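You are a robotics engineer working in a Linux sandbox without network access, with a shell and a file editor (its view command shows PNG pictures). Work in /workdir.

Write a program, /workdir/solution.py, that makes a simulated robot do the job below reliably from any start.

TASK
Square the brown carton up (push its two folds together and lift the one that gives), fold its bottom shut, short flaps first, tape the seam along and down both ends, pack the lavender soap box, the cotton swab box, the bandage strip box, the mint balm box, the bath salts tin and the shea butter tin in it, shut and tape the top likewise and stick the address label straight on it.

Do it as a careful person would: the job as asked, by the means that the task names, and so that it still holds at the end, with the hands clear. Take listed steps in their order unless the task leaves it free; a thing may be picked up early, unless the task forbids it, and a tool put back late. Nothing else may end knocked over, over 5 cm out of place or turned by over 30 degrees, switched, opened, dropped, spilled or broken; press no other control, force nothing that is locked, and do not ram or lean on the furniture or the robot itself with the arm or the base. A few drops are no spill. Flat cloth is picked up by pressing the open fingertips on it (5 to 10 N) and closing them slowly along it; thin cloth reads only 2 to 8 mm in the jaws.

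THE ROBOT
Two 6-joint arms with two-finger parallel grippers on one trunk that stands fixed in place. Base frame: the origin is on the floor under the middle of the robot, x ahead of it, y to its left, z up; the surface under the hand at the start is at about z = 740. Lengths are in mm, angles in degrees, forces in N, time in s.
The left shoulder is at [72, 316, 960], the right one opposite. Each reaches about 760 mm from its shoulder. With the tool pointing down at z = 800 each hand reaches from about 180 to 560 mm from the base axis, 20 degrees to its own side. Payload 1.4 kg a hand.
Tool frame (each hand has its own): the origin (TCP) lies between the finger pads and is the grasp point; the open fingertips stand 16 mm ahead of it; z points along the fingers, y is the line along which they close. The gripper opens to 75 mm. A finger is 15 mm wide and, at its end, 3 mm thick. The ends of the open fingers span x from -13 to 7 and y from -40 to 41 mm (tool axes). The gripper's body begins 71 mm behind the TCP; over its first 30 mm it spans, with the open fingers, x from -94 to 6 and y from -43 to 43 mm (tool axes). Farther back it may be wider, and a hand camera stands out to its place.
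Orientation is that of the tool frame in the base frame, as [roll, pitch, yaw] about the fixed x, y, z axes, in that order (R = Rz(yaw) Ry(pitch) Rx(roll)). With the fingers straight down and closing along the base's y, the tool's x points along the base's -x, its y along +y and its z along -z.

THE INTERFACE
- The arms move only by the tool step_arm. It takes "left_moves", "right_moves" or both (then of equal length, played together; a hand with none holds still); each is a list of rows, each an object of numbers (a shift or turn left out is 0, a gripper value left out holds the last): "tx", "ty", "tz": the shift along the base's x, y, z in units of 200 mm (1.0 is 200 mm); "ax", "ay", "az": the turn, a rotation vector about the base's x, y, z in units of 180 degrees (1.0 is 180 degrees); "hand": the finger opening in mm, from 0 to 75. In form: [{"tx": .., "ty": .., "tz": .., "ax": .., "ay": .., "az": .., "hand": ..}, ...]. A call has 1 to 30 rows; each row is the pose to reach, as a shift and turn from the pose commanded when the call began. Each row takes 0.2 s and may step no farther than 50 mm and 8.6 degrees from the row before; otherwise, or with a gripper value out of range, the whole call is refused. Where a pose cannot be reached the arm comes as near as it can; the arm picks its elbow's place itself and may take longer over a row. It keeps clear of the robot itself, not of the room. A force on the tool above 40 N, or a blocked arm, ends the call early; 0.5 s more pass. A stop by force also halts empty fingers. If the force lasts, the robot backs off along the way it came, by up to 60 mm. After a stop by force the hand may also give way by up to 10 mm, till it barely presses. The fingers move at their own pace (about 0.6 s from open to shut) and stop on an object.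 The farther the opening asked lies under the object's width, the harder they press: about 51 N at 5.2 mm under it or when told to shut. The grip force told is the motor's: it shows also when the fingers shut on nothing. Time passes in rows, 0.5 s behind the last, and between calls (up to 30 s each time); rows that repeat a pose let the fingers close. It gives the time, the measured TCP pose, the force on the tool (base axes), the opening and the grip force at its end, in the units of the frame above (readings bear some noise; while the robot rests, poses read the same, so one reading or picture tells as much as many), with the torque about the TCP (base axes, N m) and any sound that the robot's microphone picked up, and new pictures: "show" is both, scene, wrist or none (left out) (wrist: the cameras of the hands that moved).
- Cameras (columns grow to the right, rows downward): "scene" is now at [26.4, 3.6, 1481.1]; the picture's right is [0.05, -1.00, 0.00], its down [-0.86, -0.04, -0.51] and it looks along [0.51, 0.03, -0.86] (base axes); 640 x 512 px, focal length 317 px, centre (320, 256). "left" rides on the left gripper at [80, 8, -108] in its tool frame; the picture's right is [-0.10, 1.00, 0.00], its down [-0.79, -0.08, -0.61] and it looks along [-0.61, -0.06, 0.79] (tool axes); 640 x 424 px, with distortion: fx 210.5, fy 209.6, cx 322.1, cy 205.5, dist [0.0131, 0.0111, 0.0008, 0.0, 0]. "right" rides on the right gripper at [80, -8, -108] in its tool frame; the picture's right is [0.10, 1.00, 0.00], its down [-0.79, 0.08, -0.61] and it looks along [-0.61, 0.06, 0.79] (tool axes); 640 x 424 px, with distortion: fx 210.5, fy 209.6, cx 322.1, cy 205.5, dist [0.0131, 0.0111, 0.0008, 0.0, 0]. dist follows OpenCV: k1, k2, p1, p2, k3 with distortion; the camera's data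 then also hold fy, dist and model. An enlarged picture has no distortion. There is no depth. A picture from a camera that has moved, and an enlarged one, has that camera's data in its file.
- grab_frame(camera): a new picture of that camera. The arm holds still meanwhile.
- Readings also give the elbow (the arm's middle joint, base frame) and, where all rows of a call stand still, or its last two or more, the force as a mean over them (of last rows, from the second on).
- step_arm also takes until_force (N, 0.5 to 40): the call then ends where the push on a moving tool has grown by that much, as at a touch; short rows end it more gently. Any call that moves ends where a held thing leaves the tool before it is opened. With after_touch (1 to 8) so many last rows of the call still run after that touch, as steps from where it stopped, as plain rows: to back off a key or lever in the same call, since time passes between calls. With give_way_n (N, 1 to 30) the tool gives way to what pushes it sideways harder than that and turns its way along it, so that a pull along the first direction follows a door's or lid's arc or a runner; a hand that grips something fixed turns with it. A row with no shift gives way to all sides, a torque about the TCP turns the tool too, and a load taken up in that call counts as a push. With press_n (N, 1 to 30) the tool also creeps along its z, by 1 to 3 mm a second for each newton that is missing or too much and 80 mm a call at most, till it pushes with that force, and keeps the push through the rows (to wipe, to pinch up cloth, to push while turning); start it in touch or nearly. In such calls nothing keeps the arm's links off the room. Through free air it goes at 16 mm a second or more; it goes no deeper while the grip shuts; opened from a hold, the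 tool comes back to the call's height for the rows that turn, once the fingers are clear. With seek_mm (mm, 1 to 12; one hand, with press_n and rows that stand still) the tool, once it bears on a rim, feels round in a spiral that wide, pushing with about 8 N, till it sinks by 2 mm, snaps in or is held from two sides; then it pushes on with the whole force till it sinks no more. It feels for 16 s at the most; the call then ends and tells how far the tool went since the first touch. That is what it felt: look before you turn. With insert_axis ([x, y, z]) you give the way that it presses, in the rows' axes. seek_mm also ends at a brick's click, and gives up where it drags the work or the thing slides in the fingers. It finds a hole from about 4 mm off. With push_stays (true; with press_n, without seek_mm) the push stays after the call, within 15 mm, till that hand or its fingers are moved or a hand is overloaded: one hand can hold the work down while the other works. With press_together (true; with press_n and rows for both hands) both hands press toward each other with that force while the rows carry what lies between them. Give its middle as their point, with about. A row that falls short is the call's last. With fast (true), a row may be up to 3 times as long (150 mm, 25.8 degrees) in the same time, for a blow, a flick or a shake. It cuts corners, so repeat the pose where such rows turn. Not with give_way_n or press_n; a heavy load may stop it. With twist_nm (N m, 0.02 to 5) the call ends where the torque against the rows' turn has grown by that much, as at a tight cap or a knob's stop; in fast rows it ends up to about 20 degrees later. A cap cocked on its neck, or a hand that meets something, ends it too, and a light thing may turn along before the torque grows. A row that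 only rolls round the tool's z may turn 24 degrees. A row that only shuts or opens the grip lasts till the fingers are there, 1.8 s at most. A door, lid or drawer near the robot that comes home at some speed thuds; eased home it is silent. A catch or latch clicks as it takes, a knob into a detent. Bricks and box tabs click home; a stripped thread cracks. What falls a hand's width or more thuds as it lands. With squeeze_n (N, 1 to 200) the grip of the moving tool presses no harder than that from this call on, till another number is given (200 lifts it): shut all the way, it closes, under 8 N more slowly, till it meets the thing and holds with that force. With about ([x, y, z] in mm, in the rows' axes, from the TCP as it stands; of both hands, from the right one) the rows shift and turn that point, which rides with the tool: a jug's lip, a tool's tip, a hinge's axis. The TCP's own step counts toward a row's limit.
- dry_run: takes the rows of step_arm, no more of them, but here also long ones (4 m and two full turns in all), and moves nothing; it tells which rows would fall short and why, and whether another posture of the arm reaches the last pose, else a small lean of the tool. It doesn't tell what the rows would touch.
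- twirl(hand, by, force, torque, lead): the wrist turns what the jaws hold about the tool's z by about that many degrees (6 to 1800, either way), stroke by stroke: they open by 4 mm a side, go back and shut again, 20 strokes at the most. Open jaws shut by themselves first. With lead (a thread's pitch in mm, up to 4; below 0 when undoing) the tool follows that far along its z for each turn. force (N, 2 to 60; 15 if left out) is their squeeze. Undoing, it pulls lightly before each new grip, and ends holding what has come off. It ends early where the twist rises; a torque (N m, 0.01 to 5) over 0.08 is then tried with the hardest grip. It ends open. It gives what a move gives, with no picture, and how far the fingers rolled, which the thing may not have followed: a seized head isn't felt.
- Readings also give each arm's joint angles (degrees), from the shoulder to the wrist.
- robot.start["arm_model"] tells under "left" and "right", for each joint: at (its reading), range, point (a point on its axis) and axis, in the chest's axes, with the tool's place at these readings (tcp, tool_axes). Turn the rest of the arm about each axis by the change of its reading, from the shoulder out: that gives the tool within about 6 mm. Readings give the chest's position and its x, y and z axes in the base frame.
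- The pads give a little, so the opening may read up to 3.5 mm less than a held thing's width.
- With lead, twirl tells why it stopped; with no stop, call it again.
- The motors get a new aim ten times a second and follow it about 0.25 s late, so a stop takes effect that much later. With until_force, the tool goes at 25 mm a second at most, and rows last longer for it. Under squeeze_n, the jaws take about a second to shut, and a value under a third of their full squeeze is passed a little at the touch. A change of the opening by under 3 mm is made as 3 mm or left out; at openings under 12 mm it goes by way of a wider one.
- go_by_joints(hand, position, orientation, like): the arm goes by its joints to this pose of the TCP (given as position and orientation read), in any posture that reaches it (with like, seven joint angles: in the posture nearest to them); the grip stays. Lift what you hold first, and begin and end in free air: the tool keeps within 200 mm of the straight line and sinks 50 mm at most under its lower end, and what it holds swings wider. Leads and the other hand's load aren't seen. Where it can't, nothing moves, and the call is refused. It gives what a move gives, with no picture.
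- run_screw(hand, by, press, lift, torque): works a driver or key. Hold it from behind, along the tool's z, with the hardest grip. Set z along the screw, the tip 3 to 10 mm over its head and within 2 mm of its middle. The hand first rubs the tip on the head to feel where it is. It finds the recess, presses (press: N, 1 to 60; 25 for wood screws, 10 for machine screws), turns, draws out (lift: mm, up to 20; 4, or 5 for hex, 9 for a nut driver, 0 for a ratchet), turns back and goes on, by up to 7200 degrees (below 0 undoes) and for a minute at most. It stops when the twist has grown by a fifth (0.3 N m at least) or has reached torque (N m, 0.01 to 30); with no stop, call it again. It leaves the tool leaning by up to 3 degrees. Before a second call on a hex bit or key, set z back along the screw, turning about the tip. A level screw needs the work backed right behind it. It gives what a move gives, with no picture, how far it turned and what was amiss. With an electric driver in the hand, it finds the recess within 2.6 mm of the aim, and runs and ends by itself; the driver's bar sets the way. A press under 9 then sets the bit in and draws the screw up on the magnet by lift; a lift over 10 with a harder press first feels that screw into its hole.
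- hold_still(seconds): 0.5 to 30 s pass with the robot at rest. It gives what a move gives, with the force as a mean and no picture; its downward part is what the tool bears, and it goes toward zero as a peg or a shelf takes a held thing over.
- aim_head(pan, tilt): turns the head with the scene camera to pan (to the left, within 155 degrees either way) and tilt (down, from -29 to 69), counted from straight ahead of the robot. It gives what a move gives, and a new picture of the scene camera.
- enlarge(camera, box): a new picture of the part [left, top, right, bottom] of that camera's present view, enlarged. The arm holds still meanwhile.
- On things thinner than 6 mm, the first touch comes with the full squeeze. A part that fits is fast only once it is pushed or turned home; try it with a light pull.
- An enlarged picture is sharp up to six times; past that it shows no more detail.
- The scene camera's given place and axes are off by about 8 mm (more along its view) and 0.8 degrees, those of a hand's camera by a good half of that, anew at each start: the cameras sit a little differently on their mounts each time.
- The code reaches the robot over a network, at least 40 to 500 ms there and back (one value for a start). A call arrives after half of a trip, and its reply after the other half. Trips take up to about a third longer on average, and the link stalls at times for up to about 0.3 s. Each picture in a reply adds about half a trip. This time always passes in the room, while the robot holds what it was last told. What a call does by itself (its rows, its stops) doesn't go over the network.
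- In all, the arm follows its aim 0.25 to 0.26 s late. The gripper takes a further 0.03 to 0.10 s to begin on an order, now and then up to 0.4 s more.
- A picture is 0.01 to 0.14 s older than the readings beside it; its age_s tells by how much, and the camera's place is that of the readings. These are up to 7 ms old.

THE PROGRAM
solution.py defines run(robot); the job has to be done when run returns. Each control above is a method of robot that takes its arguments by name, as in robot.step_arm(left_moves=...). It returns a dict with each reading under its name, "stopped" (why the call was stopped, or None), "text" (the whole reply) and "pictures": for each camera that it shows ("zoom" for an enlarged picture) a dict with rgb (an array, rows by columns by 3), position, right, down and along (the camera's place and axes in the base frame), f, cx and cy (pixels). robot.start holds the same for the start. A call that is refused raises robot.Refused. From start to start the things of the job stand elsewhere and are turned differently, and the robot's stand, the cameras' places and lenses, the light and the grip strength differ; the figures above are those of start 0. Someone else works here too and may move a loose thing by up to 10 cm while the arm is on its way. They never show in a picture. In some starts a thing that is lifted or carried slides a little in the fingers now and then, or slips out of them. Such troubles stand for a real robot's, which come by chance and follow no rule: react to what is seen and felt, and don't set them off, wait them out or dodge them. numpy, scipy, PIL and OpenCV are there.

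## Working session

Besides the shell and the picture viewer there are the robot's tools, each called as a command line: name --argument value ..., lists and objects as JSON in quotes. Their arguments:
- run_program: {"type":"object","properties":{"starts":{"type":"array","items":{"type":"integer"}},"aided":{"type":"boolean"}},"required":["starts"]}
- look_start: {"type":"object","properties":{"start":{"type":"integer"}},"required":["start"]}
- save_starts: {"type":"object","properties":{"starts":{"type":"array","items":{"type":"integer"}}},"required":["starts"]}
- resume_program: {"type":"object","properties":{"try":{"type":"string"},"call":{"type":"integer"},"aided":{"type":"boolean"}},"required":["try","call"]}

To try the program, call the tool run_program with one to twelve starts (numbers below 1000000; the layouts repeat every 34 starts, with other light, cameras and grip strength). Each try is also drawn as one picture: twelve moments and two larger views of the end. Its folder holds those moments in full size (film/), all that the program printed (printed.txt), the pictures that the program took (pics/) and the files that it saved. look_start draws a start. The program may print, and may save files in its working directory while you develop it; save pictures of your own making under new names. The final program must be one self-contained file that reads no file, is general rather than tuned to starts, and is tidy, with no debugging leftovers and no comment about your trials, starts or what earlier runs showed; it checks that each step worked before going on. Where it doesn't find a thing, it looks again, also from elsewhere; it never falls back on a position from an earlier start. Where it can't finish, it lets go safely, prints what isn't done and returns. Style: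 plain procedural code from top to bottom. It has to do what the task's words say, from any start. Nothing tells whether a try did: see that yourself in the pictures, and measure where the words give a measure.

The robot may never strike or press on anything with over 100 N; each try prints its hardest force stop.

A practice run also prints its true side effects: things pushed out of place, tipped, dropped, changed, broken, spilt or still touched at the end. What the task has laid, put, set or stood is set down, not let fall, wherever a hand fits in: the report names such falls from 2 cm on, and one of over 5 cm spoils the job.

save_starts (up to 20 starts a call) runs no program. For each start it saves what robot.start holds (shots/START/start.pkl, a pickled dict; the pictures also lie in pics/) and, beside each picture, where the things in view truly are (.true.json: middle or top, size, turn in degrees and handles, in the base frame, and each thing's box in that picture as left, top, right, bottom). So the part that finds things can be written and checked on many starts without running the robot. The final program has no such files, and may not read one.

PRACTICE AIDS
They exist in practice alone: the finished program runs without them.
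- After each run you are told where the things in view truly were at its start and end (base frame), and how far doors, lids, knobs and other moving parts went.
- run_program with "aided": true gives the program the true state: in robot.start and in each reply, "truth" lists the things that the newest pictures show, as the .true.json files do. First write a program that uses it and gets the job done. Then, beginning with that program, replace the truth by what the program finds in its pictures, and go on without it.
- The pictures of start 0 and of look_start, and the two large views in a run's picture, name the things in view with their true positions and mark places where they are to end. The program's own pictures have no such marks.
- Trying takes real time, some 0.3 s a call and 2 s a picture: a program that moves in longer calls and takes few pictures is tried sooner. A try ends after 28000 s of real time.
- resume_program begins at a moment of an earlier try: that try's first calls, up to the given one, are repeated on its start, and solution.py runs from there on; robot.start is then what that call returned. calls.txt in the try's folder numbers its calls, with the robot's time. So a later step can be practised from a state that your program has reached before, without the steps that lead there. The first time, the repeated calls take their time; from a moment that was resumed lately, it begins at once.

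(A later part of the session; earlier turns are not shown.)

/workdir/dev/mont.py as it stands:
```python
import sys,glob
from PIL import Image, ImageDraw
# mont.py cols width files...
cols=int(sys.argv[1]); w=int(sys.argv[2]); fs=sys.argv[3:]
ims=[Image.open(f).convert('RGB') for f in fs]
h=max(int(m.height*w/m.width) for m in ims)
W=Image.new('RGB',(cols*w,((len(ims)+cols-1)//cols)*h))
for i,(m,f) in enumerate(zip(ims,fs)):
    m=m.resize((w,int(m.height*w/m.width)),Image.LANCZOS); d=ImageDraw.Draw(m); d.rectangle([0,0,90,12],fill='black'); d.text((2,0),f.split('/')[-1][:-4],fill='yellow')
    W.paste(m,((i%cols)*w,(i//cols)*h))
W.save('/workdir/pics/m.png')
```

```bash
cd /workdir; ls dev; cat dev/kin.py dev/motion.py
```

```text
box.py
col.py
dbg.py
e1.py
e10.py
e11.py
e12.py
e13.py
e14.py
e15.py
e16.py
e17.py
e18.py
e2.py
e3.py
e4.py
e5.py
e6.py
e7.py
e8.py
e9.py
gs.py
gun.py
kin.py
lay.py
mk.sh
mont.py
motion.py
ortho.py
s1.py
t1.py
t10.py
t11.py
t12.py
t13.py
t2.py
t3.py
t4.py
t5.py
t6.py
t7.py
t8.py
t9.py
tape.py
ts.py
v.sh
import numpy as np
import cv2
from scipy.spatial.transform import Rotation
from scipy.optimize import least_squares

TABLE = 740.0
X, Y, Z = np.eye(3)
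SIDE = {'left': 1.0, 'right': -1.0}


def vec(*a):
    return np.array(a, float)


def unit(v):
    v = np.asarray(v, float)
    return v / np.linalg.norm(v)


def rot(axis, deg):
    return Rotation.from_rotvec(unit(axis) * np.radians(deg)).as_matrix()


def rotvec(R):
    return np.degrees(Rotation.from_matrix(R).as_rotvec())


def from_rotvec(v):
    return Rotation.from_rotvec(np.radians(v)).as_matrix()


def from_rpy(a):
    return Rotation.from_euler('xyz', a, degrees=True).as_matrix()


def to_rpy(R):
    return Rotation.from_matrix(R).as_euler('xyz', degrees=True)


def tool_axes(z, x):
    """Tool orientation with the fingers along z and the camera side toward x."""
    z = unit(z)
    x = unit(np.asarray(x, float) - z * np.dot(x, z))
    return np.column_stack([x, np.cross(z, x), z])


DOWN = tool_axes(-Z, -X)
LO = vec(-148, -88, 2, -88, 2, -118)
HI = vec(173, 118, 175, 88, 178, 118)
SHOULDER_OUT, UPPER, FORE, FORE_OFF, WRIST, HAND, TCP_OFF = 20.0, 264.0, 245.0, 60.0, 73.7, 166.5, 43.5


def chain(hand, q):
    """Shoulder, elbow, the two wrist joints, TCP and tool axes for six joint angles."""
    s = SIDE[hand]
    R = rot(Z, -s * q[0])
    sh = vec(60, 300 * s, 960) + R @ vec(SHOULDER_OUT, 0, 0)
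    R = R @ rot(Y, q[1])
    el = sh + R @ vec(0, 0, UPPER)
    R = R @ rot(Y, q[2])
    w1 = el + R @ vec(-FORE_OFF, 0, FORE)
    R = R @ rot(Y, q[3])
    w2 = w1 + R @ vec(0, 0, WRIST)
    R = R @ rot(X, -s * (q[4] - 90)) @ rot(Z, -s * q[5])
    return sh, el, w1, w2, w2 + R @ vec(TCP_OFF, 0, HAND), R


def solve_arm(hand, p, R):
    """Joint angles for a TCP pose and the least distance to a joint limit in degrees (below 0: out of reach)."""
    s = SIDE[hand]
    w2 = p - R @ vec(TCP_OFF, 0, HAND) - vec(60, 300 * s, 960)
    az = np.degrees(np.arctan2(w2[1], w2[0]))
    A = rot(Z, -az) @ R
    side = -np.degrees(np.arcsin(np.clip(A[1, 2], -1, 1)))
    pitch = np.degrees(np.arctan2(A[0, 2], A[2, 2]))
    if pitch < -45:
        pitch += 360
    B = (rot(Y, pitch) @ rot(X, side)).T @ A
    roll = np.degrees(np.arctan2(B[1, 0], B[0, 0]))
    r = np.hypot(w2[0], w2[1]) - SHOULDER_OUT - WRIST * np.sin(np.radians(pitch))
    h = w2[2] - WRIST * np.cos(np.radians(pitch))
    fore, d = np.hypot(FORE, FORE_OFF), np.hypot(r, h)
    c = (d * d - UPPER ** 2 - fore ** 2) / (2 * UPPER * fore)
    bend = np.arccos(np.clip(c, -1, 1))
    q2 = np.degrees(np.arctan2(r, h) - np.arctan2(fore * np.sin(bend), UPPER + fore * np.cos(bend)))
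    q3 = np.degrees(bend + np.arctan2(FORE_OFF, FORE))
    q = vec(-s * az, q2, q3, pitch - q2 - q3, 90 - s * side, -s * roll)
    return q, min(np.min(q - LO), np.min(HI - q), (UPPER + fore - 6 - d) / 1.5)


def margin(hand, target):
    return solve_arm(hand, *target)[1]


def eased(hand, target, spare=1.5):
    """The pose with the least change of the tool's lean or roll that the arm can reach."""
    p, R = target
    if margin(hand, target) >= spare:
        return target
    q = solve_arm(hand, p, R)[0]
    R = R @ rot(Z, SIDE[hand] * (q[5] - np.clip(q[5], LO[5] + spare + 1, HI[5] - spare - 1)))
    axis = np.cross(unit((p - vec(60, 300 * SIDE[hand], 0)) * vec(1, 1, 0)), Z)
    for lean in np.arange(0, 70, 0.5):
        for sign in (1, -1):
            if margin(hand, (p, rot(axis, sign * lean) @ R)) >= spare:
                return p, rot(axis, sign * lean) @ R
    return target


def jacobian(hand, q):
    """Shift (mm) and turn (degrees) of the tool for one degree of each joint."""
    p, R = chain(hand, q)[4:]
    moved = [chain(hand, q + 0.01 * e)[4:] for e in np.eye(6)]
    return np.column_stack([np.r_[a - p, rotvec(B @ R.T)] / 0.01 for a, B in moved])
state = {'cmd': {}, 'grip': {}, 'now': None}


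def pose(hand):
    """The TCP pose as the motors read it."""
    now = state['now']
    return np.array(now[hand + '_position'], float), from_rpy(now[hand + '_orientation'])


def force(hand):
    return np.array(state['now'][hand + '_wrist_force'], float)


def gap(hand):
    return float(state['now'][hand + '_finger_gap'])


def begin(robot):
    state['now'] = robot.start
    for hand in SIDE:
        state['cmd'][hand] = pose(hand)
        state['grip'][hand] = gap(hand)


def between(a, b, t):
    return a[0] + (b[0] - a[0]) * t, from_rotvec(rotvec(b[1] @ a[1].T) * t) @ a[1]


def round_by_wrist(hand, a, b):
    """Poses from a to b. A wide turn goes the way that the wrist's joints allow."""
    qa, qb = solve_arm(hand, *a)[0], solve_arm(hand, *b)[0]
    if np.linalg.norm(rotvec(b[1] @ a[1].T)) < 50 and abs(qa[5] - qb[5]) < 90:
        return [between(a, b, t) for t in np.arange(1, 9) / 8]
    return [(a[0] + (b[0] - a[0]) * t, chain(hand, qa + (qb - qa) * t)[5]) for t in np.arange(1, 8) / 8] + [b]


def steps(a, b, mm, deg):
    return max(np.linalg.norm(b[0] - a[0]) / mm, np.linalg.norm(rotvec(b[1] @ a[1].T)) / deg)


def play(robot, rows, grips=None, **options):
    """Sends absolute poses, a list for each hand, in calls of 30 rows at most."""
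    n = len(next(iter(rows.values())))
    for hand, opening in (grips or {}).items():
        state['grip'][hand] = opening
    for first in range(0, n, 30):
        moves = {}
        for hand, poses in rows.items():
            p0, R0 = state['cmd'][hand]
            moves[hand + '_moves'] = []
            for p, R in poses[first:first + 30]:
                t, a = (p - p0) / 200, rotvec(R @ R0.T) / 180
                row = dict(zip(('tx', 'ty', 'tz', 'ax', 'ay', 'az'), map(float, (*t, *a))))
                if grips and hand in grips:
                    row['hand'] = float(grips[hand])
                moves[hand + '_moves'].append(row)
        now = state['now'] = robot.step_arm(**moves, **options)
        now['stopped'] = now['stopped'] or next((k + ': ' + str(now[k]) for k in now if 'out of reach' in k), None)
        for hand, poses in rows.items():
            state['cmd'][hand] = pose(hand) if now['stopped'] else poses[first:first + 30][-1]
        if now['stopped']:
            break
    return now['stopped']


def move(robot, left=None, right=None, mm=35.0, deg=7.0, rest=0, grips=None, **options):
    """Moves one hand or both along lists of poses; the lists of two hands are played in step."""
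    ways = {h: [state['cmd'][h]] + [eased(h, t) for t in (w if isinstance(w, list) else [w])]
            for h, w in (('left', left), ('right', right)) if w is not None}
    legs = max(len(w) for w in ways.values()) - 1
    ways = {h: w + w[-1:] * (legs + 1 - len(w)) for h, w in ways.items()}
    ways = {h: w[:1] + [t for a, b in zip(w, w[1:]) for t in round_by_wrist(h, a, b)] for h, w in ways.items()}
    legs *= 8
    length = np.cumsum([0] + [max(1e-3, *(steps(w[i], w[i + 1], mm, deg) for w in ways.values())) for i in range(legs)])
    n = int(np.ceil(length[-1]))
    rows = {h: [] for h in ways}
    for u in np.interp(np.arange(1, n + 1) / n * length[-1], length, np.arange(legs + 1)):
        i = min(int(u), legs - 1)
        for h, w in ways.items():
            rows[h].append(eased(h, between(w[i], w[i + 1], u - i), 1.0))
    fine = {h: [] for h in ways}
    for i in range(n):
        legs = {h: (rows[h][i - 1] if i else state['cmd'][h], rows[h][i]) for h in ways}
        parts = max(1, int(np.ceil(max(steps(a, b, 48, 8.3) for a, b in legs.values()))))
        for h, (a, b) in legs.items():
            fine[h] += [between(a, b, (k + 1) / parts) for k in range(parts)]
    return play(robot, {h: r + r[-1:] * rest for h, r in fine.items()}, grips, **options)


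def grip(robot, hand, opening, **options):
    return play(robot, {hand: [state['cmd'][hand]] * 2}, {hand: opening}, **options)


def shifted(target, bias):
    return target[0] + bias[0], from_rotvec(bias[1]) @ target[1]


def settle(robot, hand, target, rounds=2):
    """Brings the read pose onto the target in free air; gives the shift and turn by which the command leads it."""
    for _ in range(rounds):
        (p, R), (pc, Rc) = pose(hand), state['cmd'][hand]
        bias = pc - p, rotvec(Rc @ R.T)
        move(robot, **{hand: shifted(target, bias)}, mm=15, deg=4, rest=1)
    return bias


STIFF = vec(200, 350, 225, 14, 12, 10)


def braced(hand, target, loads):
    """The command that brings the soft arm onto the target under loads, given as (place, force on the tool)."""
    p, R = eased(hand, target)
    q = solve_arm(hand, p, R)[0]
    load = np.r_[sum(f for _, f in loads), sum(np.cross(place - p, f) for place, f in loads) * np.pi / 180]
    torque = jacobian(hand, q).T @ load * 0.18 / np.pi
    return chain(hand, q - np.degrees(torque / STIFF))[4:]


def tip_pose(tip, R, point=(0, 0, 16)):
    return tip - R @ vec(*point), R


def pushing(hand, tip, R, push, point=(0, 0, 16)):
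    """The command with which the fingertips stay at tip and push with the given force."""
    return braced(hand, tip_pose(tip, R, point), [(tip, -push)])


def tip(hand, point=(0, 0, 16)):
    p, R = pose(hand)
    return p + R @ vec(*point)


def cs(deg):
    return np.cos(np.radians(deg)), np.sin(np.radians(deg))


def up(target, h):
    return target[0] + h * Z, target[1]


def frame(yaw):
    """The carton's long axis (to the right) and short axis (away)."""
    u = rot(Z, yaw) @ X
    return u, np.cross(Z, u)


def lag(hand, most=45.0):
    """The shift and turn by which the command leads the read pose."""
    (p, R), (pc, Rc) = pose(hand), state['cmd'][hand]
    k = min(1, most / max(1e-6, np.linalg.norm(pc - p)))
    return k * (pc - p), k * rotvec(Rc @ R.T)


def lead(robot, most=45.0, left=None, right=None, **options):
    """Goes from pose to pose against a load, each time leading by as much as the hand lagged before."""
    ways = {h: w for h, w in (('left', left), ('right', right)) if w is not None}
    for i in range(len(next(iter(ways.values())))):
        stopped = move(robot, **{h: shifted(eased(h, w[i]), lag(h, most)) for h, w in ways.items()}, **options)
        if stopped:
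            return stopped


def slant(lean, az):
    """Fingers that lean from straight down toward the bearing az, the camera behind them."""
    d = rot(Z, az) @ X
    return tool_axes(cs(lean)[1] * d - cs(lean)[0] * Z, -d)


def bear_down(robot, presses, rounds=2):
    """Presses fingertips on a level face; presses gives (place, tool axes, force) for each hand. Returns the places as felt."""
    places = {h: p for h, (p, _, _) in presses.items()}
    for _ in range(rounds):
        move(robot, **{h: pushing(h, places[h], R, -f * Z) for h, (_, R, f) in presses.items()}, mm=7, rest=1)
        places = {h: vec(*p[:2], tip(h)[2]) for h, p in places.items()}
    return places
```

```bash
cd /workdir/dev; cat dbg.py s1.py box.py gun.py
```

```text
import json, pickle
from PIL import Image
np.set_printoptions(suppress=True)


def truth(o=None):
    o = o or max((state["now"], state.get("seen", state["now"])), key=lambda r: r.get("t", 1e9) if "truth" in r else -1)
    t = o.get('truth', [])
    return {x['name'].replace('brown carton ', ''): x for x in (t['things'] if isinstance(t, dict) else t)}


def report(tag='', hands=('left', 'right')):
    n = state['now']
    s = f"[{n['t']:.1f}] {tag}"
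    for h in hands:
        p, R = pose(h); c = state['cmd'][h]
        s += f" | {h[0]} p{p.round(0)} e{(p - c[0]).round(0)} a{rotvec(R @ c[1].T).round(0)} F{force(h).round(0)} g{gap(h):.0f}"
    if n['stopped']:
        s += ' STOP ' + str(n['stopped'])
    for k in n:
        if 'sound' in k or 'heard' in k: s += f' {k}={n[k]}'
    print(s)


def carton_truth(o=None):
    T = truth(o)
    c = T.get('brown carton')
    s = '' if c is None else f"c{c['centre']} y{c['yaw']} t{c['tilt']}  "
    for k, v in T.items():
        if 'now' in v and ('wall' not in k or k == 'left wall'):
            s += ''.join(w[0] for w in k.split()) + f"={v['now']:.0f} "
    print('   T:', s)
    return T


def project(pic, P):
    d = np.atleast_2d(P) - pic['position']
    z = d @ pic['along']
    return np.column_stack([pic['cx'] + pic['f'] * (d @ pic['right']) / z, pic['cy'] + pic['f'] * (d @ pic['down']) / z])


def zoom(robot, P, half=150, camera='scene'):
    pic = state['scene']
    u, v = project(pic, P)[0]
    w = half * pic['f'] / ((P - pic['position']) @ pic['along'])
    u = np.clip(u, w, 640 - w); v = np.clip(v, .8 * w, 512 - .8 * w)
    o = robot.enlarge(camera=camera, box=[int(u - w), int(v - .8 * w), int(u + w), int(v + .8 * w)])
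    state["seen"] = o
    return o


def head(robot, pan, tilt):
    state['now'] = robot.aim_head(pan=pan, tilt=tilt)
    state['scene'] = state['now']['pictures']['scene']




def joints_log(hand):
    n = state['now']
    q = solve_arm(hand, *pose(hand))[0]; qc = solve_arm(hand, *state['cmd'][hand])[0]
    J = jacobian(hand, q)
    tau = J[:3].T @ force(hand) * 0.0573 + J[3:].T @ vec(*n[hand + '_ft_torque'])
    print('   J', hand, json.dumps([(q - qc).round(2).tolist(), tau.round(2).tolist()]))


def resync():
    for h in SIDE: state['cmd'][h] = pose(h)
PARK = {'left': (vec(200, 520, 1020), DOWN), 'right': (vec(200, -520, 1020), DOWN)}


def leaning(hand, u, lean):
    """Closed fingers that point down and lean out to the hand's own side, the camera toward the robot."""
    v = np.cross(Z, u)
    return rot(v, -SIDE[hand] * lean) @ tool_axes(-Z, -v)


def drag_flat(robot, c0, yaw0, c1, yaw1):
    """Slides the flat carton under two fingertips; c is the middle of its front wall."""
    def both(t, h, down, drag=0):
        c, (u, v) = c0 + (c1 - c0) * t, frame(yaw0 + (yaw1 - yaw0) * t)
        way = unit(c1 - c0) * drag - down * Z
        return {hand: pushing(hand, c + along * u - 25 * v + (12 + h) * Z, leaning(hand, frame(-90)[0], 35), way)
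                for hand, along in (('left', -10), ('right', 170))}
    def go(*way, **options):
        move(robot, **{h: [both(*w)[h] for w in way] for h in SIDE}, **options)
    go((0, 170, 0), (0, 30, 0), grips={'left': 0, 'right': 0})
    go((0, -2, 0), (0, -2, 6), mm=8); report('pressed')
    go(*[(t, -2, 6, 5) for t in np.linspace(0, 1, 5)], (1, -2, 6, 3), mm=12, rest=1); report('dragged')
    go((1, -3, 0), (1, 50, 0), mm=12)


def square_up(robot, c, yaw, shift):
    """Pushes the two folds together, lifts the right one and bends the tube past square, so that it springs back to square."""
    u, v = frame(yaw)

    def left(off, h, lean, down=0, push=0, slide=0):
        return pushing('left', c + (slide - 114 - off) * u + h * Z, leaning('left', u, lean), push * u - down * Z)

    def right(angle, push, slide=0, off=0):
        fold = c + (112 + slide) * u + 154 * (cs(angle)[0] * u + cs(angle)[1] * Z)
        place = fold + np.interp(angle, [0, 40, 90, 135], [2, -8, -18, -16]) * Z + (np.interp(angle, [0, 90, 135], [2, 5, 24]) + off) * u
        way = -rot(v, -angle * np.interp(angle, [90, 135], [0.2, 0.45])) @ u
        return pushing('right', place, leaning('right', u, np.interp(angle, [10, 60], [6, 20])), push * way)
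    move(robot, left=[left(6, 90, 22), left(6, 20, 22)], right=[up(right(0, 0, off=12), 90), up(right(0, 0, off=12), 20)])
    move(robot, left=[left(6, 0, 22), left(6, -2, 22, 6)], right=right(0, 0, off=12), mm=6, rest=1)
    move(robot, right=right(0, 3, -8), mm=6)
    move(robot, left=left(6, -1, 22, 5, 23), right=right(0, 24, -8), mm=6, rest=1); see('squeezed', c)
    move(robot, right=right(9, 24, -8), mm=3, rest=1); see('9', c)
    stages = ((20, 19), (35, 11), (50, 7), (68, 5))
    move(robot, left=[left(6, -1, 22, 5, f) for _, f in stages], right=[right(a, f, -8) for a, f in stages], mm=7, rest=1); see('68', c)
    move(robot, left=[left(4, 14, 22, 0, 4), left(0, 14, 30, 0, 4, shift * 0.6), left(0, 14, 55, 0, 4, shift)],
         right=[right(68, 4, -6), right(68, 4, shift * 0.6), right(72, 4, shift)], mm=10, deg=4, rest=1); see('shifted', c)
    move(robot, left=left(2, 9, 55, 0, 6, shift), right=[right(a, 6, shift) for a in (75, 90, 105)], mm=8, rest=1); see('105', c)
    move(robot, right=[right(a, 7, shift) for a in (120, 135)], mm=8, rest=1); see('135', c)
    state['now'] = robot.hold_still(seconds=8)
    move(robot, left=left(8, 10, 55, 0, 0, shift), right=[right(a, f, shift, off) for a, f, off in ((120, 3, 0), (100, 0, 4), (85, 0, 20))], mm=10); see('free', c)
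    move(robot, left=[left(40, 30, 55, slide=shift), left(110, 200, 40, slide=shift)], right=up(right(85, 0, shift, 60), 130))
PARK = {'left': (vec(200, 520, 1020), DOWN), 'right': (vec(200, -520, 1020), DOWN)}


def cs(deg):
    return np.cos(np.radians(deg)), np.sin(np.radians(deg))


def squeeze_pose(hand, c, u, pitch, out, inward=70):
    """Open fingertips on an end wall: c is the point between the two hands, out the distance off the wall."""
    a, inw = rot(u, 90 - pitch) @ np.cross(Z, u), SIDE[hand] * u
    R = tool_axes(cs(inward)[0] * a + cs(inward)[1] * inw, inw)
    return c - (110 + out) * inw - R @ vec(6, 0, 16), R


def quarter_turn(robot, c0, u0, c1, u1, hold, lift, opening=44, p0=112):
    """Tips the carton away from the robot by a quarter turn. hold: where it is held, from its middle (forward, up)."""
    def both(c, u, turn, out, up=0):
        P = c + rot(u, -turn) @ (hold[0] * np.cross(Z, u) + hold[1] * Z) + up * Z
        return {h: squeeze_pose(h, P, u, p0 + turn, out) for h in SIDE}
    def go(way, **k):
        return move(robot, left=[w['left'] for w in way], right=[w['right'] for w in way], **k)
    go([both(c0, u0, 0, 40, 130), both(c0, u0, 0, 25)], grips={'left': opening, 'right': opening}, rest=2)
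    report('beside')
    go([both(c0, u0, 0, -4)], mm=6, rest=2); report('squeezed')
    zoom(robot, c0, 260); carton_truth()
    way = []
    for t in np.linspace(0, 1, 13):
        way.append(both(c0 + (c1 - c0) * t, unit(u0 + (u1 - u0) * t), 90 * t, -4, 15 + lift * np.sin(np.pi * t)))
    go(way[:7], mm=12, deg=4); report('half'); zoom(robot, c0, 260); carton_truth()
    go(way[7:], mm=12, deg=4); report('turned'); zoom(robot, c1, 260); carton_truth()
    go([both(c1, u1, 90, -4, -3)], mm=5, rest=2); report('down')
    go([both(c1, u1, 90, 25)], mm=8)
    move(robot, **{h: (p + 90 * Z - SIDE[h] * 50 * u1, R) for h, (p, R) in state['cmd'].items()})
    zoom(robot, c1, 260); carton_truth()


def stand_up(robot, hand, edge0, u0, depth, edge1, u1, beta=45, dip=14, short=4):
    """Takes the lying carton by its upper near flap and stands it on its far end.
    edge0, edge1: the middle of its far lower edge before and after; depth: from there to the flap's free edge."""
    s = SIDE[hand]

    def at(edge, u, turn, tool_turn, back=0, up=0):
        v = np.cross(Z, u)
        zt = cs(beta)[0] * v + s * cs(beta)[1] * u
        R = rot(u, -tool_turn) @ tool_axes(zt, -s * u)
        g = -(depth - 22) * v + 154 * Z - s * 15 * u
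        return edge + rot(u, -turn) @ g - back * R[:, 2] + up * Z, R
    move(robot, **{hand: [at(edge0, u0, 0, dip + 10, 70, 70), at(edge0, u0, 0, dip, 55, 6)]}, grips={hand: 50}, rest=1)
    move(robot, **{hand: at(edge0, u0, 0, dip, 0, 8)}, mm=12, rest=1); report('at flap', [hand])
    zoom(robot, edge0 + 100 * Z - 120 * X, 220)
    grip(robot, hand, 0, squeeze_n=30); report('gripped', [hand])
    zoom(robot, edge0 + 100 * Z - 120 * X, 220); carton_truth()
    way = []
    for t in np.linspace(0, 1, 11)[1:]:
        k = min(1, t * 1.4)
        turn = (90 - short) * t
        way.append(at(edge0 + (edge1 - edge0) * k, unit(u0 + (u1 - u0) * k), turn, max(dip, turn), 0, 28 * min(1, 4 * t, 0.3 + 4 * (1 - t))))
    move(robot, **{hand: way[:5]}, mm=15, deg=4); report('half', [hand])
    zoom(robot, edge1 + 150 * Z, 250); carton_truth()
    move(robot, **{hand: way[5:]}, mm=15, deg=4); report('up', [hand])
    move(robot, **{hand: at(edge1, u1, 90, 90 - short, 0, -5)}, mm=6, rest=1); report('down', [hand])
    zoom(robot, edge1 + 150 * Z, 250); carton_truth()
    grip(robot, hand, 40)
    move(robot, **{hand: at(edge1, u1, 90, 90 - short, 70, 0)}, mm=15)


def on_flap(hinge, inward, angle, r, off):
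    """The point r from the hinge on the outer face of a flap that is folded in by angle."""
    return hinge + r * (cs(angle)[0] * Z + cs(angle)[1] * inward) + off * (cs(angle)[1] * Z - cs(angle)[0] * inward)


def short_pose(hand, c, u, angle, r=54, off=5):
    inw = SIDE[hand] * u
    R = tool_axes(cs(32)[1] * inw - cs(32)[0] * Z + 0.25 * np.cross(Z, u), -inw)
    return tip_pose(on_flap(c - 4 * Z - 112 * inw, inw, angle, r, off), R)


def long_pose(hand, c, u, angle, r=54, off=6):
    along, inw = SIDE[hand] * u, -SIDE[hand] * np.cross(Z, u)
    R = tool_axes(cs(52)[1] * along - cs(52)[0] * Z + (0.0 if hand == 'left' else 0.35) * inw, -along)
    return tip_pose(on_flap(c - 77 * inw, inw, angle, r, off), R)


def sweep(robot, pose_of, c, u, angles, **k):
    return move(robot, **{h: [pose_of(h, c, u, a) for a in angles] for h in SIDE}, **k)


def lift(robot, h, hands=SIDE, **k):
    return move(robot, **{s: (state['cmd'][s][0] + h * Z, state['cmd'][s][1]) for s in hands}, **k)


def flat_axes(hand, u, yaw=0):
    d = rot(Z, yaw) @ (SIDE[hand] * u)
    return tool_axes(cs(50)[0] * d - cs(50)[1] * Z, Z)


def near_pose(c, u, angle, along=0, r=56, off=4):
    v = np.cross(Z, u)
    return tip_pose(on_flap(c - 77 * v + along * u, v, angle, r, off), tool_axes(cs(35)[0] * v - cs(35)[1] * Z, -Z))


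def corner_pose(hand, c, u, side, angle, back=0, down=0, r=56, tilt=27):
    """The pads on a long flap's end (side 1: the far flap), the flap folded in by angle."""
    out, turn = -SIDE[hand] * u, rot(u, side * angle)
    R = turn @ tool_axes(-cs(tilt)[0] * out - cs(tilt)[1] * Z, -Z)
    return c + side * 77 * np.cross(Z, u) + turn @ (r * Z) + 98 * out - back * R[:, 2] - down * Z, R


def crease_short(robot, c, u, see):
    def sp(h, c, u, a):
        return short_pose(h, c, u, a, r=50)
    move(robot, **{h: [up(sp(h, c, u, -25), 50), sp(h, c, u, -20)] for h in SIDE}, grips={'left': 0, 'right': 0})
    sweep(robot, sp, c, u, np.linspace(-20, 90, 12), mm=8)
    sweep(robot, sp, c, u, np.linspace(90, 128, 5), mm=6, rest=25)
    sweep(robot, sp, c, u, np.linspace(128, 30, 5), mm=20)
    lift(robot, 90)


def fork_pose(c, u, along, across, h):
    R = tool_axes(cs(30)[1] * u - cs(30)[0] * Z, -u)
    return tip_pose(c + along * u + across * np.cross(Z, u) + h * Z, R)


def fold_long(robot, c, u, see):
    v = np.cross(Z, u)
    RA = flat_axes('right', u, -6)
    def A(h, across=22, along=0):
        return tip_pose(c + across * v + along * u + h * Z, RA, (-51, 0, -20))
    def N(a, **k):
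        return corner_pose('left', c, u, -1, a, tilt=21, **k)
    def F(a, **k):
        return corner_pose('left', c, u, 1, a, tilt=30, **k)
    move(robot, right=A(100), left=[N(0, back=90, down=-40), N(0, back=50)], grips={'left': 40})
    move(robot, right=A(25), left=N(0), mm=12, rest=1)
    grip(robot, 'left', 0, squeeze_n=35)
    move(robot, right=A(-12), mm=6, rest=1); see('pressed')
    move(robot, left=[N(a, down=3) for a in np.linspace(0, 48, 7)], mm=6, deg=4, rest=1); see('near 48')
    move(robot, right=A(75), mm=12)
    move(robot, left=[N(a, down=4) for a in np.linspace(48, 76, 4)], right=A(75, -35, 30), mm=10, deg=4, rest=1); see('near 76')
    move(robot, right=A(8, -35, 30), mm=8, rest=1); see('taken')
    grip(robot, 'left', 12)
    move(robot, left=N(76, back=45, down=4), mm=10)
    move(robot, right=A(-5, -35, 30), mm=6, rest=1); see('near flat')
    move(robot, left=[N(50, back=70, down=-20), F(0, back=70, down=-10), F(0, back=45)], grips={'left': 40})
    move(robot, left=F(0), mm=12, rest=1)
    grip(robot, 'left', 0); see('far gripped')
    move(robot, left=[F(a, down=3) for a in np.linspace(0, 60, 7)], mm=6, deg=4, rest=20); see('far 60')
    move(robot, right=A(70, -35, 30), mm=12)
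    move(robot, right=A(70, 0, 35), grips={'right': 44}, rest=1)
    move(robot, right=A(28, 0, 35), mm=8, rest=1); see('on both')
    grip(robot, 'left', 12)
    move(robot, left=F(60, back=45, down=3), mm=10)
    move(robot, right=A(-8, 0, 35), mm=6, rest=1); see('both flat')
    move(robot, left=[up(F(60, back=45), 40), fork_pose(c, u, -85, 0, 60), fork_pose(c, u, -85, 0, 20)], grips={'left': 50})
    move(robot, left=fork_pose(c, u, -85, 0, -9), mm=6, rest=2); see('fork')
    move(robot, right=A(80, 0, 50), mm=12); see('held')
ROLLER = vec(235, -34, 0)
GUN_MIDDLE, GUN_WEIGHT = vec(108, 16, 0), 4.2
def gun_grip(gx, flip, gz=-4):
    return vec(gx, 0, gz), tool_axes(-Z, X if flip else -X)
def gun_axes(d, lean):
    gx = -Z * np.cos(np.radians(lean)) - d * np.sin(np.radians(lean)); gz = np.cross(Z, d)
    return np.column_stack([gx, np.cross(gz, gx), gz])
def hand_for(roller, G, g):
    return roller + G @ (g[0] - ROLLER), G @ g[1]
def at(origin, G, g, up=0):
    return origin + G @ g[0] + up * Z, G @ g[1]
def up(t, h):
    return t[0] + h * Z, t[1]
```

```bash
cd /workdir/dev; cat tape.py e18.py e15.py mk.sh v.sh
```

```text
def twist(robot, box, goal):
    """Turns the standing carton about its middle by pushing on two opposite walls."""
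    (c0, yaw0), (c1, yaw1) = box, goal

    def at(hand, t, off, h=-26):
        c, (u, v) = c0 + (c1 - c0) * t, frame(yaw0 + (yaw1 - yaw0) * t)
        s = SIDE[hand]
        if yaw1 > yaw0:
            R = tool_axes(-Z, -v) if hand == 'left' else rot(u, 22) @ tool_axes(-Z, -u)
            return tip_pose(c + s * ((84 + off) * v - 88 * u) + h * Z, R)
        return tip_pose(c + s * (56 * v - (118 + off) * u) + h * Z, rot(v, -18 * s) @ tool_axes(-Z, -v))
    print([[round(margin(h, at(h, a, 0))) for a in (0, 1)] for h in SIDE])
    move(robot, **{h: [at(h, 0, 30, 110), at(h, 0, 18)] for h in SIDE}, grips={'left': 0, 'right': 0}, mm=25)
    move(robot, **{h: [at(h, a, 0) for a in np.linspace(0, 1, 6)] for h in SIDE}, mm=7, rest=1); report('twisted')
    move(robot, **{h: [at(h, 1, 18), at(h, 1, 30, 120)] for h in SIDE}, mm=20)


def hold_flaps(robot, box):
    c, yaw = box
    spot, R = c - 74 * frame(yaw)[0], slant(30, yaw)
    move(robot, left=[tip_pose(spot + 130 * Z, R), tip_pose(spot + 60 * Z, R)], grips={'left': 58})
    move(robot, left=[pushing('left', spot + h * Z, R, -f * Z) for h, f in ((35, 0), (20, 6), (5, 12))], mm=7)
    bear_down(robot, {'left': (spot, R, 16)})


def fetch_gun(robot, handle, yaw, rest):
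    G, G2 = rot(Z, yaw), rot(Z, -90)
    g = gun_grip(25, False)
    move(robot, right=[at(handle, G, g, 200), at(handle, G, g, 50)], grips={'right': 50})
    move(robot, right=at(handle, G, g), mm=12)
    grip(robot, 'right', 0, squeeze_n=200)
    move(robot, right=at(handle, G, g, 110), mm=15)
    move(robot, right=at(rest, G2, g, 110), mm=15, deg=5, rest=2)
    move(robot, right=at(rest, G2, g, 2), mm=10, rest=2); see('down', rest - 100 * Y)
    grip(robot, 'right', 50)
    g2 = gun_grip(52, True)
    move(robot, right=[at(rest, G2, g, 70), at(rest, G2, g2, 70)])
    move(robot, right=at(rest, G2, g2), mm=12)
    grip(robot, 'right', 0); see('gripped', rest - 100 * Y)
    move(robot, right=at(rest, G2, g2, 190), mm=15, rest=2)


def tape_seam(robot, box):
    c, yaw = box
    u, v = frame(yaw)
    axes = np.column_stack([u, v, Z])
    g = gun_grip(60, True)
    trim = np.zeros(3)

    def roller():
        p, R = pose('right')
        return (p + R @ g[1].T @ (ROLLER - g[0]) - c) @ axes

    def command(along, h, lean, fu=0, fz=0):
        r, G = c + axes @ (vec(along, 0, h) + trim), gun_axes(-u, lean)
        return braced('right', hand_for(r, G, g), [(r + G @ (GUN_MIDDLE - ROLLER), -GUN_WEIGHT * Z), (r, fu * u + fz * Z)])

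    def go(*way, free=(0, 1, 0), mm=8, tag=None):
        move(robot, right=[command(*w) for w in way], mm=mm, deg=3, rest=1)
        trim[:] = np.clip(trim + 0.7 * vec(*free) * (vec(way[-1][0], 0, way[-1][1]) - roller()), -15, 15)
        print('   roller', np.round(way[-1]), roller().round(0), trim.round(0), state['now'].get('heard'), state['now']['stopped'])
        if tag: see(tag, c + way[-1][0] * u, 150)
        return roller()
    move(robot, right=command(180, 20, 0), mm=20, deg=5)
    go((150, -56, 0), mm=15, free=(1, 1, 1))
    go((140, -56, 0), free=(1, 1, 1))
    wall = go((122, -56, 0, 4))[0]
    wall = go((wall, -56, 0, 7), tag='wall')[0]
    for h in range(-14, 35, 5):
        along, _, top = go((wall, h, 0, 7, -2))
        if along < wall - 14:
            break
    along, _, top = go((along, top - 3, 0, 2, 8))
    top = go((along - 6, top, 0, 2, 9), tag='top')[2]
    go((wall - 70, top, 0, 2, 9), free=(1, 1, 0))
    go((wall - 114, top, 5, 2, 9), free=(1, 1, 0), tag='mid')
    spot, R = c - 40 * u + 63 * v, slant(55, -82)
    here = tip('left')
    move(robot, left=[tip_pose(here, pose('left')[1]), tip_pose(here + 25 * Z, pose('left')[1])], mm=12)
    move(robot, left=[tip_pose(c - 90 * u + 60 * v + 35 * Z, slant(45, -65)), tip_pose(spot + 12 * Z, R)], grips={'left': 0}, mm=20)
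    move(robot, left=tip_pose(spot - 2 * Z, R), mm=6)
    spot = bear_down(robot, {'left': (spot, R, 20)})['left']
    end = (wall + 126) / 2 - 252
    top = go((-30, top, 20, 2, 9), (-60, top, 40, 2, 9), free=(1, 1, 0))[2]
    top = go((-85, top, 54, 2, 9), free=(1, 1, 0))[2]
    go((end + 24, top, 54, 2, 9), free=(1, 1, 0), tag='edge')
    go((end + 16, top, 54, 2, 2), (end, top - 2, 54, 2, 1), (end - 6, top - 14, 54, 1, 1), (end - 4, top - 28, 54, 0, 2), tag='round')
    move(robot, left=pushing('left', spot, R, -20 * Z - 4 * u), mm=6)
    end = go((end, top - 28, 54, -4, 2), free=(0, 1, 1))[0]
    go((end, top - 28, 54, -7, 2), tag='last wall')
    go((end, top - 72, 52, -7, 2), tag='down')
    for lean in (44, 37, 30, 23):
        go((end, top - 72, lean, -5, 0))
        if 'snap' in str(state['now'].get('heard')):
            break
    move(robot, left=pushing('left', spot, R, -18 * Z), right=command(-170, -50, 35), mm=8)
    move(robot, right=[command(-180, 50, 35), command(-60, 70, 5)], mm=20, deg=5)
    here = tip('left')
    move(robot, left=[tip_pose(here, R), tip_pose(here + 25 * Z, R)], mm=10)
    move(robot, left=[tip_pose(here + 90 * Z + 80 * Y, R), PARK['left']])


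def lay_gun(robot, rest):
    G, g = rot(Z, -90), gun_grip(52, True)
    move(robot, right=at(rest, G, g, 200), mm=25, deg=6)
    move(robot, right=at(rest, G, g, 50), mm=20)
    move(robot, right=at(rest, G, g, 2), mm=10, rest=2); report('laid', ['right'])
    grip(robot, 'right', 50)
    move(robot, right=[at(rest, G, g, 120), PARK['right']])
ROBOT = []
def see(tag, P, half=200):
    zoom(ROBOT[0], P, half); print(tag, end=''); carton_truth()
def where(z=914):
    c = truth()['brown carton']; u, v = frame(c['yaw']); return vec(*c['centre'][:2], z) + 77 * v, c['yaw']
def run(robot):
    begin(robot); ROBOT.append(robot)
    head(robot, 0, 58)
    state['cmd']['left'] = shifted(pose('left'), (-vec(21, -17, 23), -vec(-5, -6, 1)))
    tape_seam(robot, where())
    lay_gun(robot, vec(288, -335, 778))
    see('taped', vec(450, -60, 880), 200)
    c, yaw = where()
    twist(robot, (c, yaw), (vec(430, -50, 914), -78))
    move(robot, **PARK)
    see('twisted', vec(450, -60, 880), 200); print(where())
def run(robot):
    begin(robot)
    head(robot, 0, 58)
    goal = vec(465, -60, TABLE)
    def see(tag):
        report(tag); zoom(robot, goal + 170 * Z, 200); carton_truth()
    c, u = vec(465, -55, 912), frame(-62)[0]
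    def sp(h, a):
        return short_pose(h, c, u, a, r=np.interp(a, [30, 90], [62, 54]))
    move(robot, **{h: [up(sp(h, -25), 50), sp(h, -20)] for h in SIDE}, grips={'left': 0, 'right': 0}); see('start')
    for aa in ((-5, 8, 18), (28, 40), (52, 64), (78, 92), (106, 118), (126,)):
        lead(robot, **{h: [sp(h, a) for a in aa] for h in SIDE}, mm=8); see(str(aa))
    state['now'] = robot.hold_still(seconds=6)
    move(robot, **{h: [sp(h, a) for a in (100, 70, 40)] + [up(sp(h, 40), 90)] for h in SIDE}, mm=20); see('free')
#!/bin/bash
cd /workdir/dev; cat kin.py motion.py dbg.py "$@" > ../solution.py; python3 -m py_compile ../solution.py
#!/bin/bash
# v.sh cols width [glob] : montage of the last run's zooms
cd /workdir; d=$(ls -dt runs/* | head -1); echo $d; python3 dev/mont.py $1 $2 $(ls $d/pics/*${3:-zoom}.png | tail -${4:-12})
```

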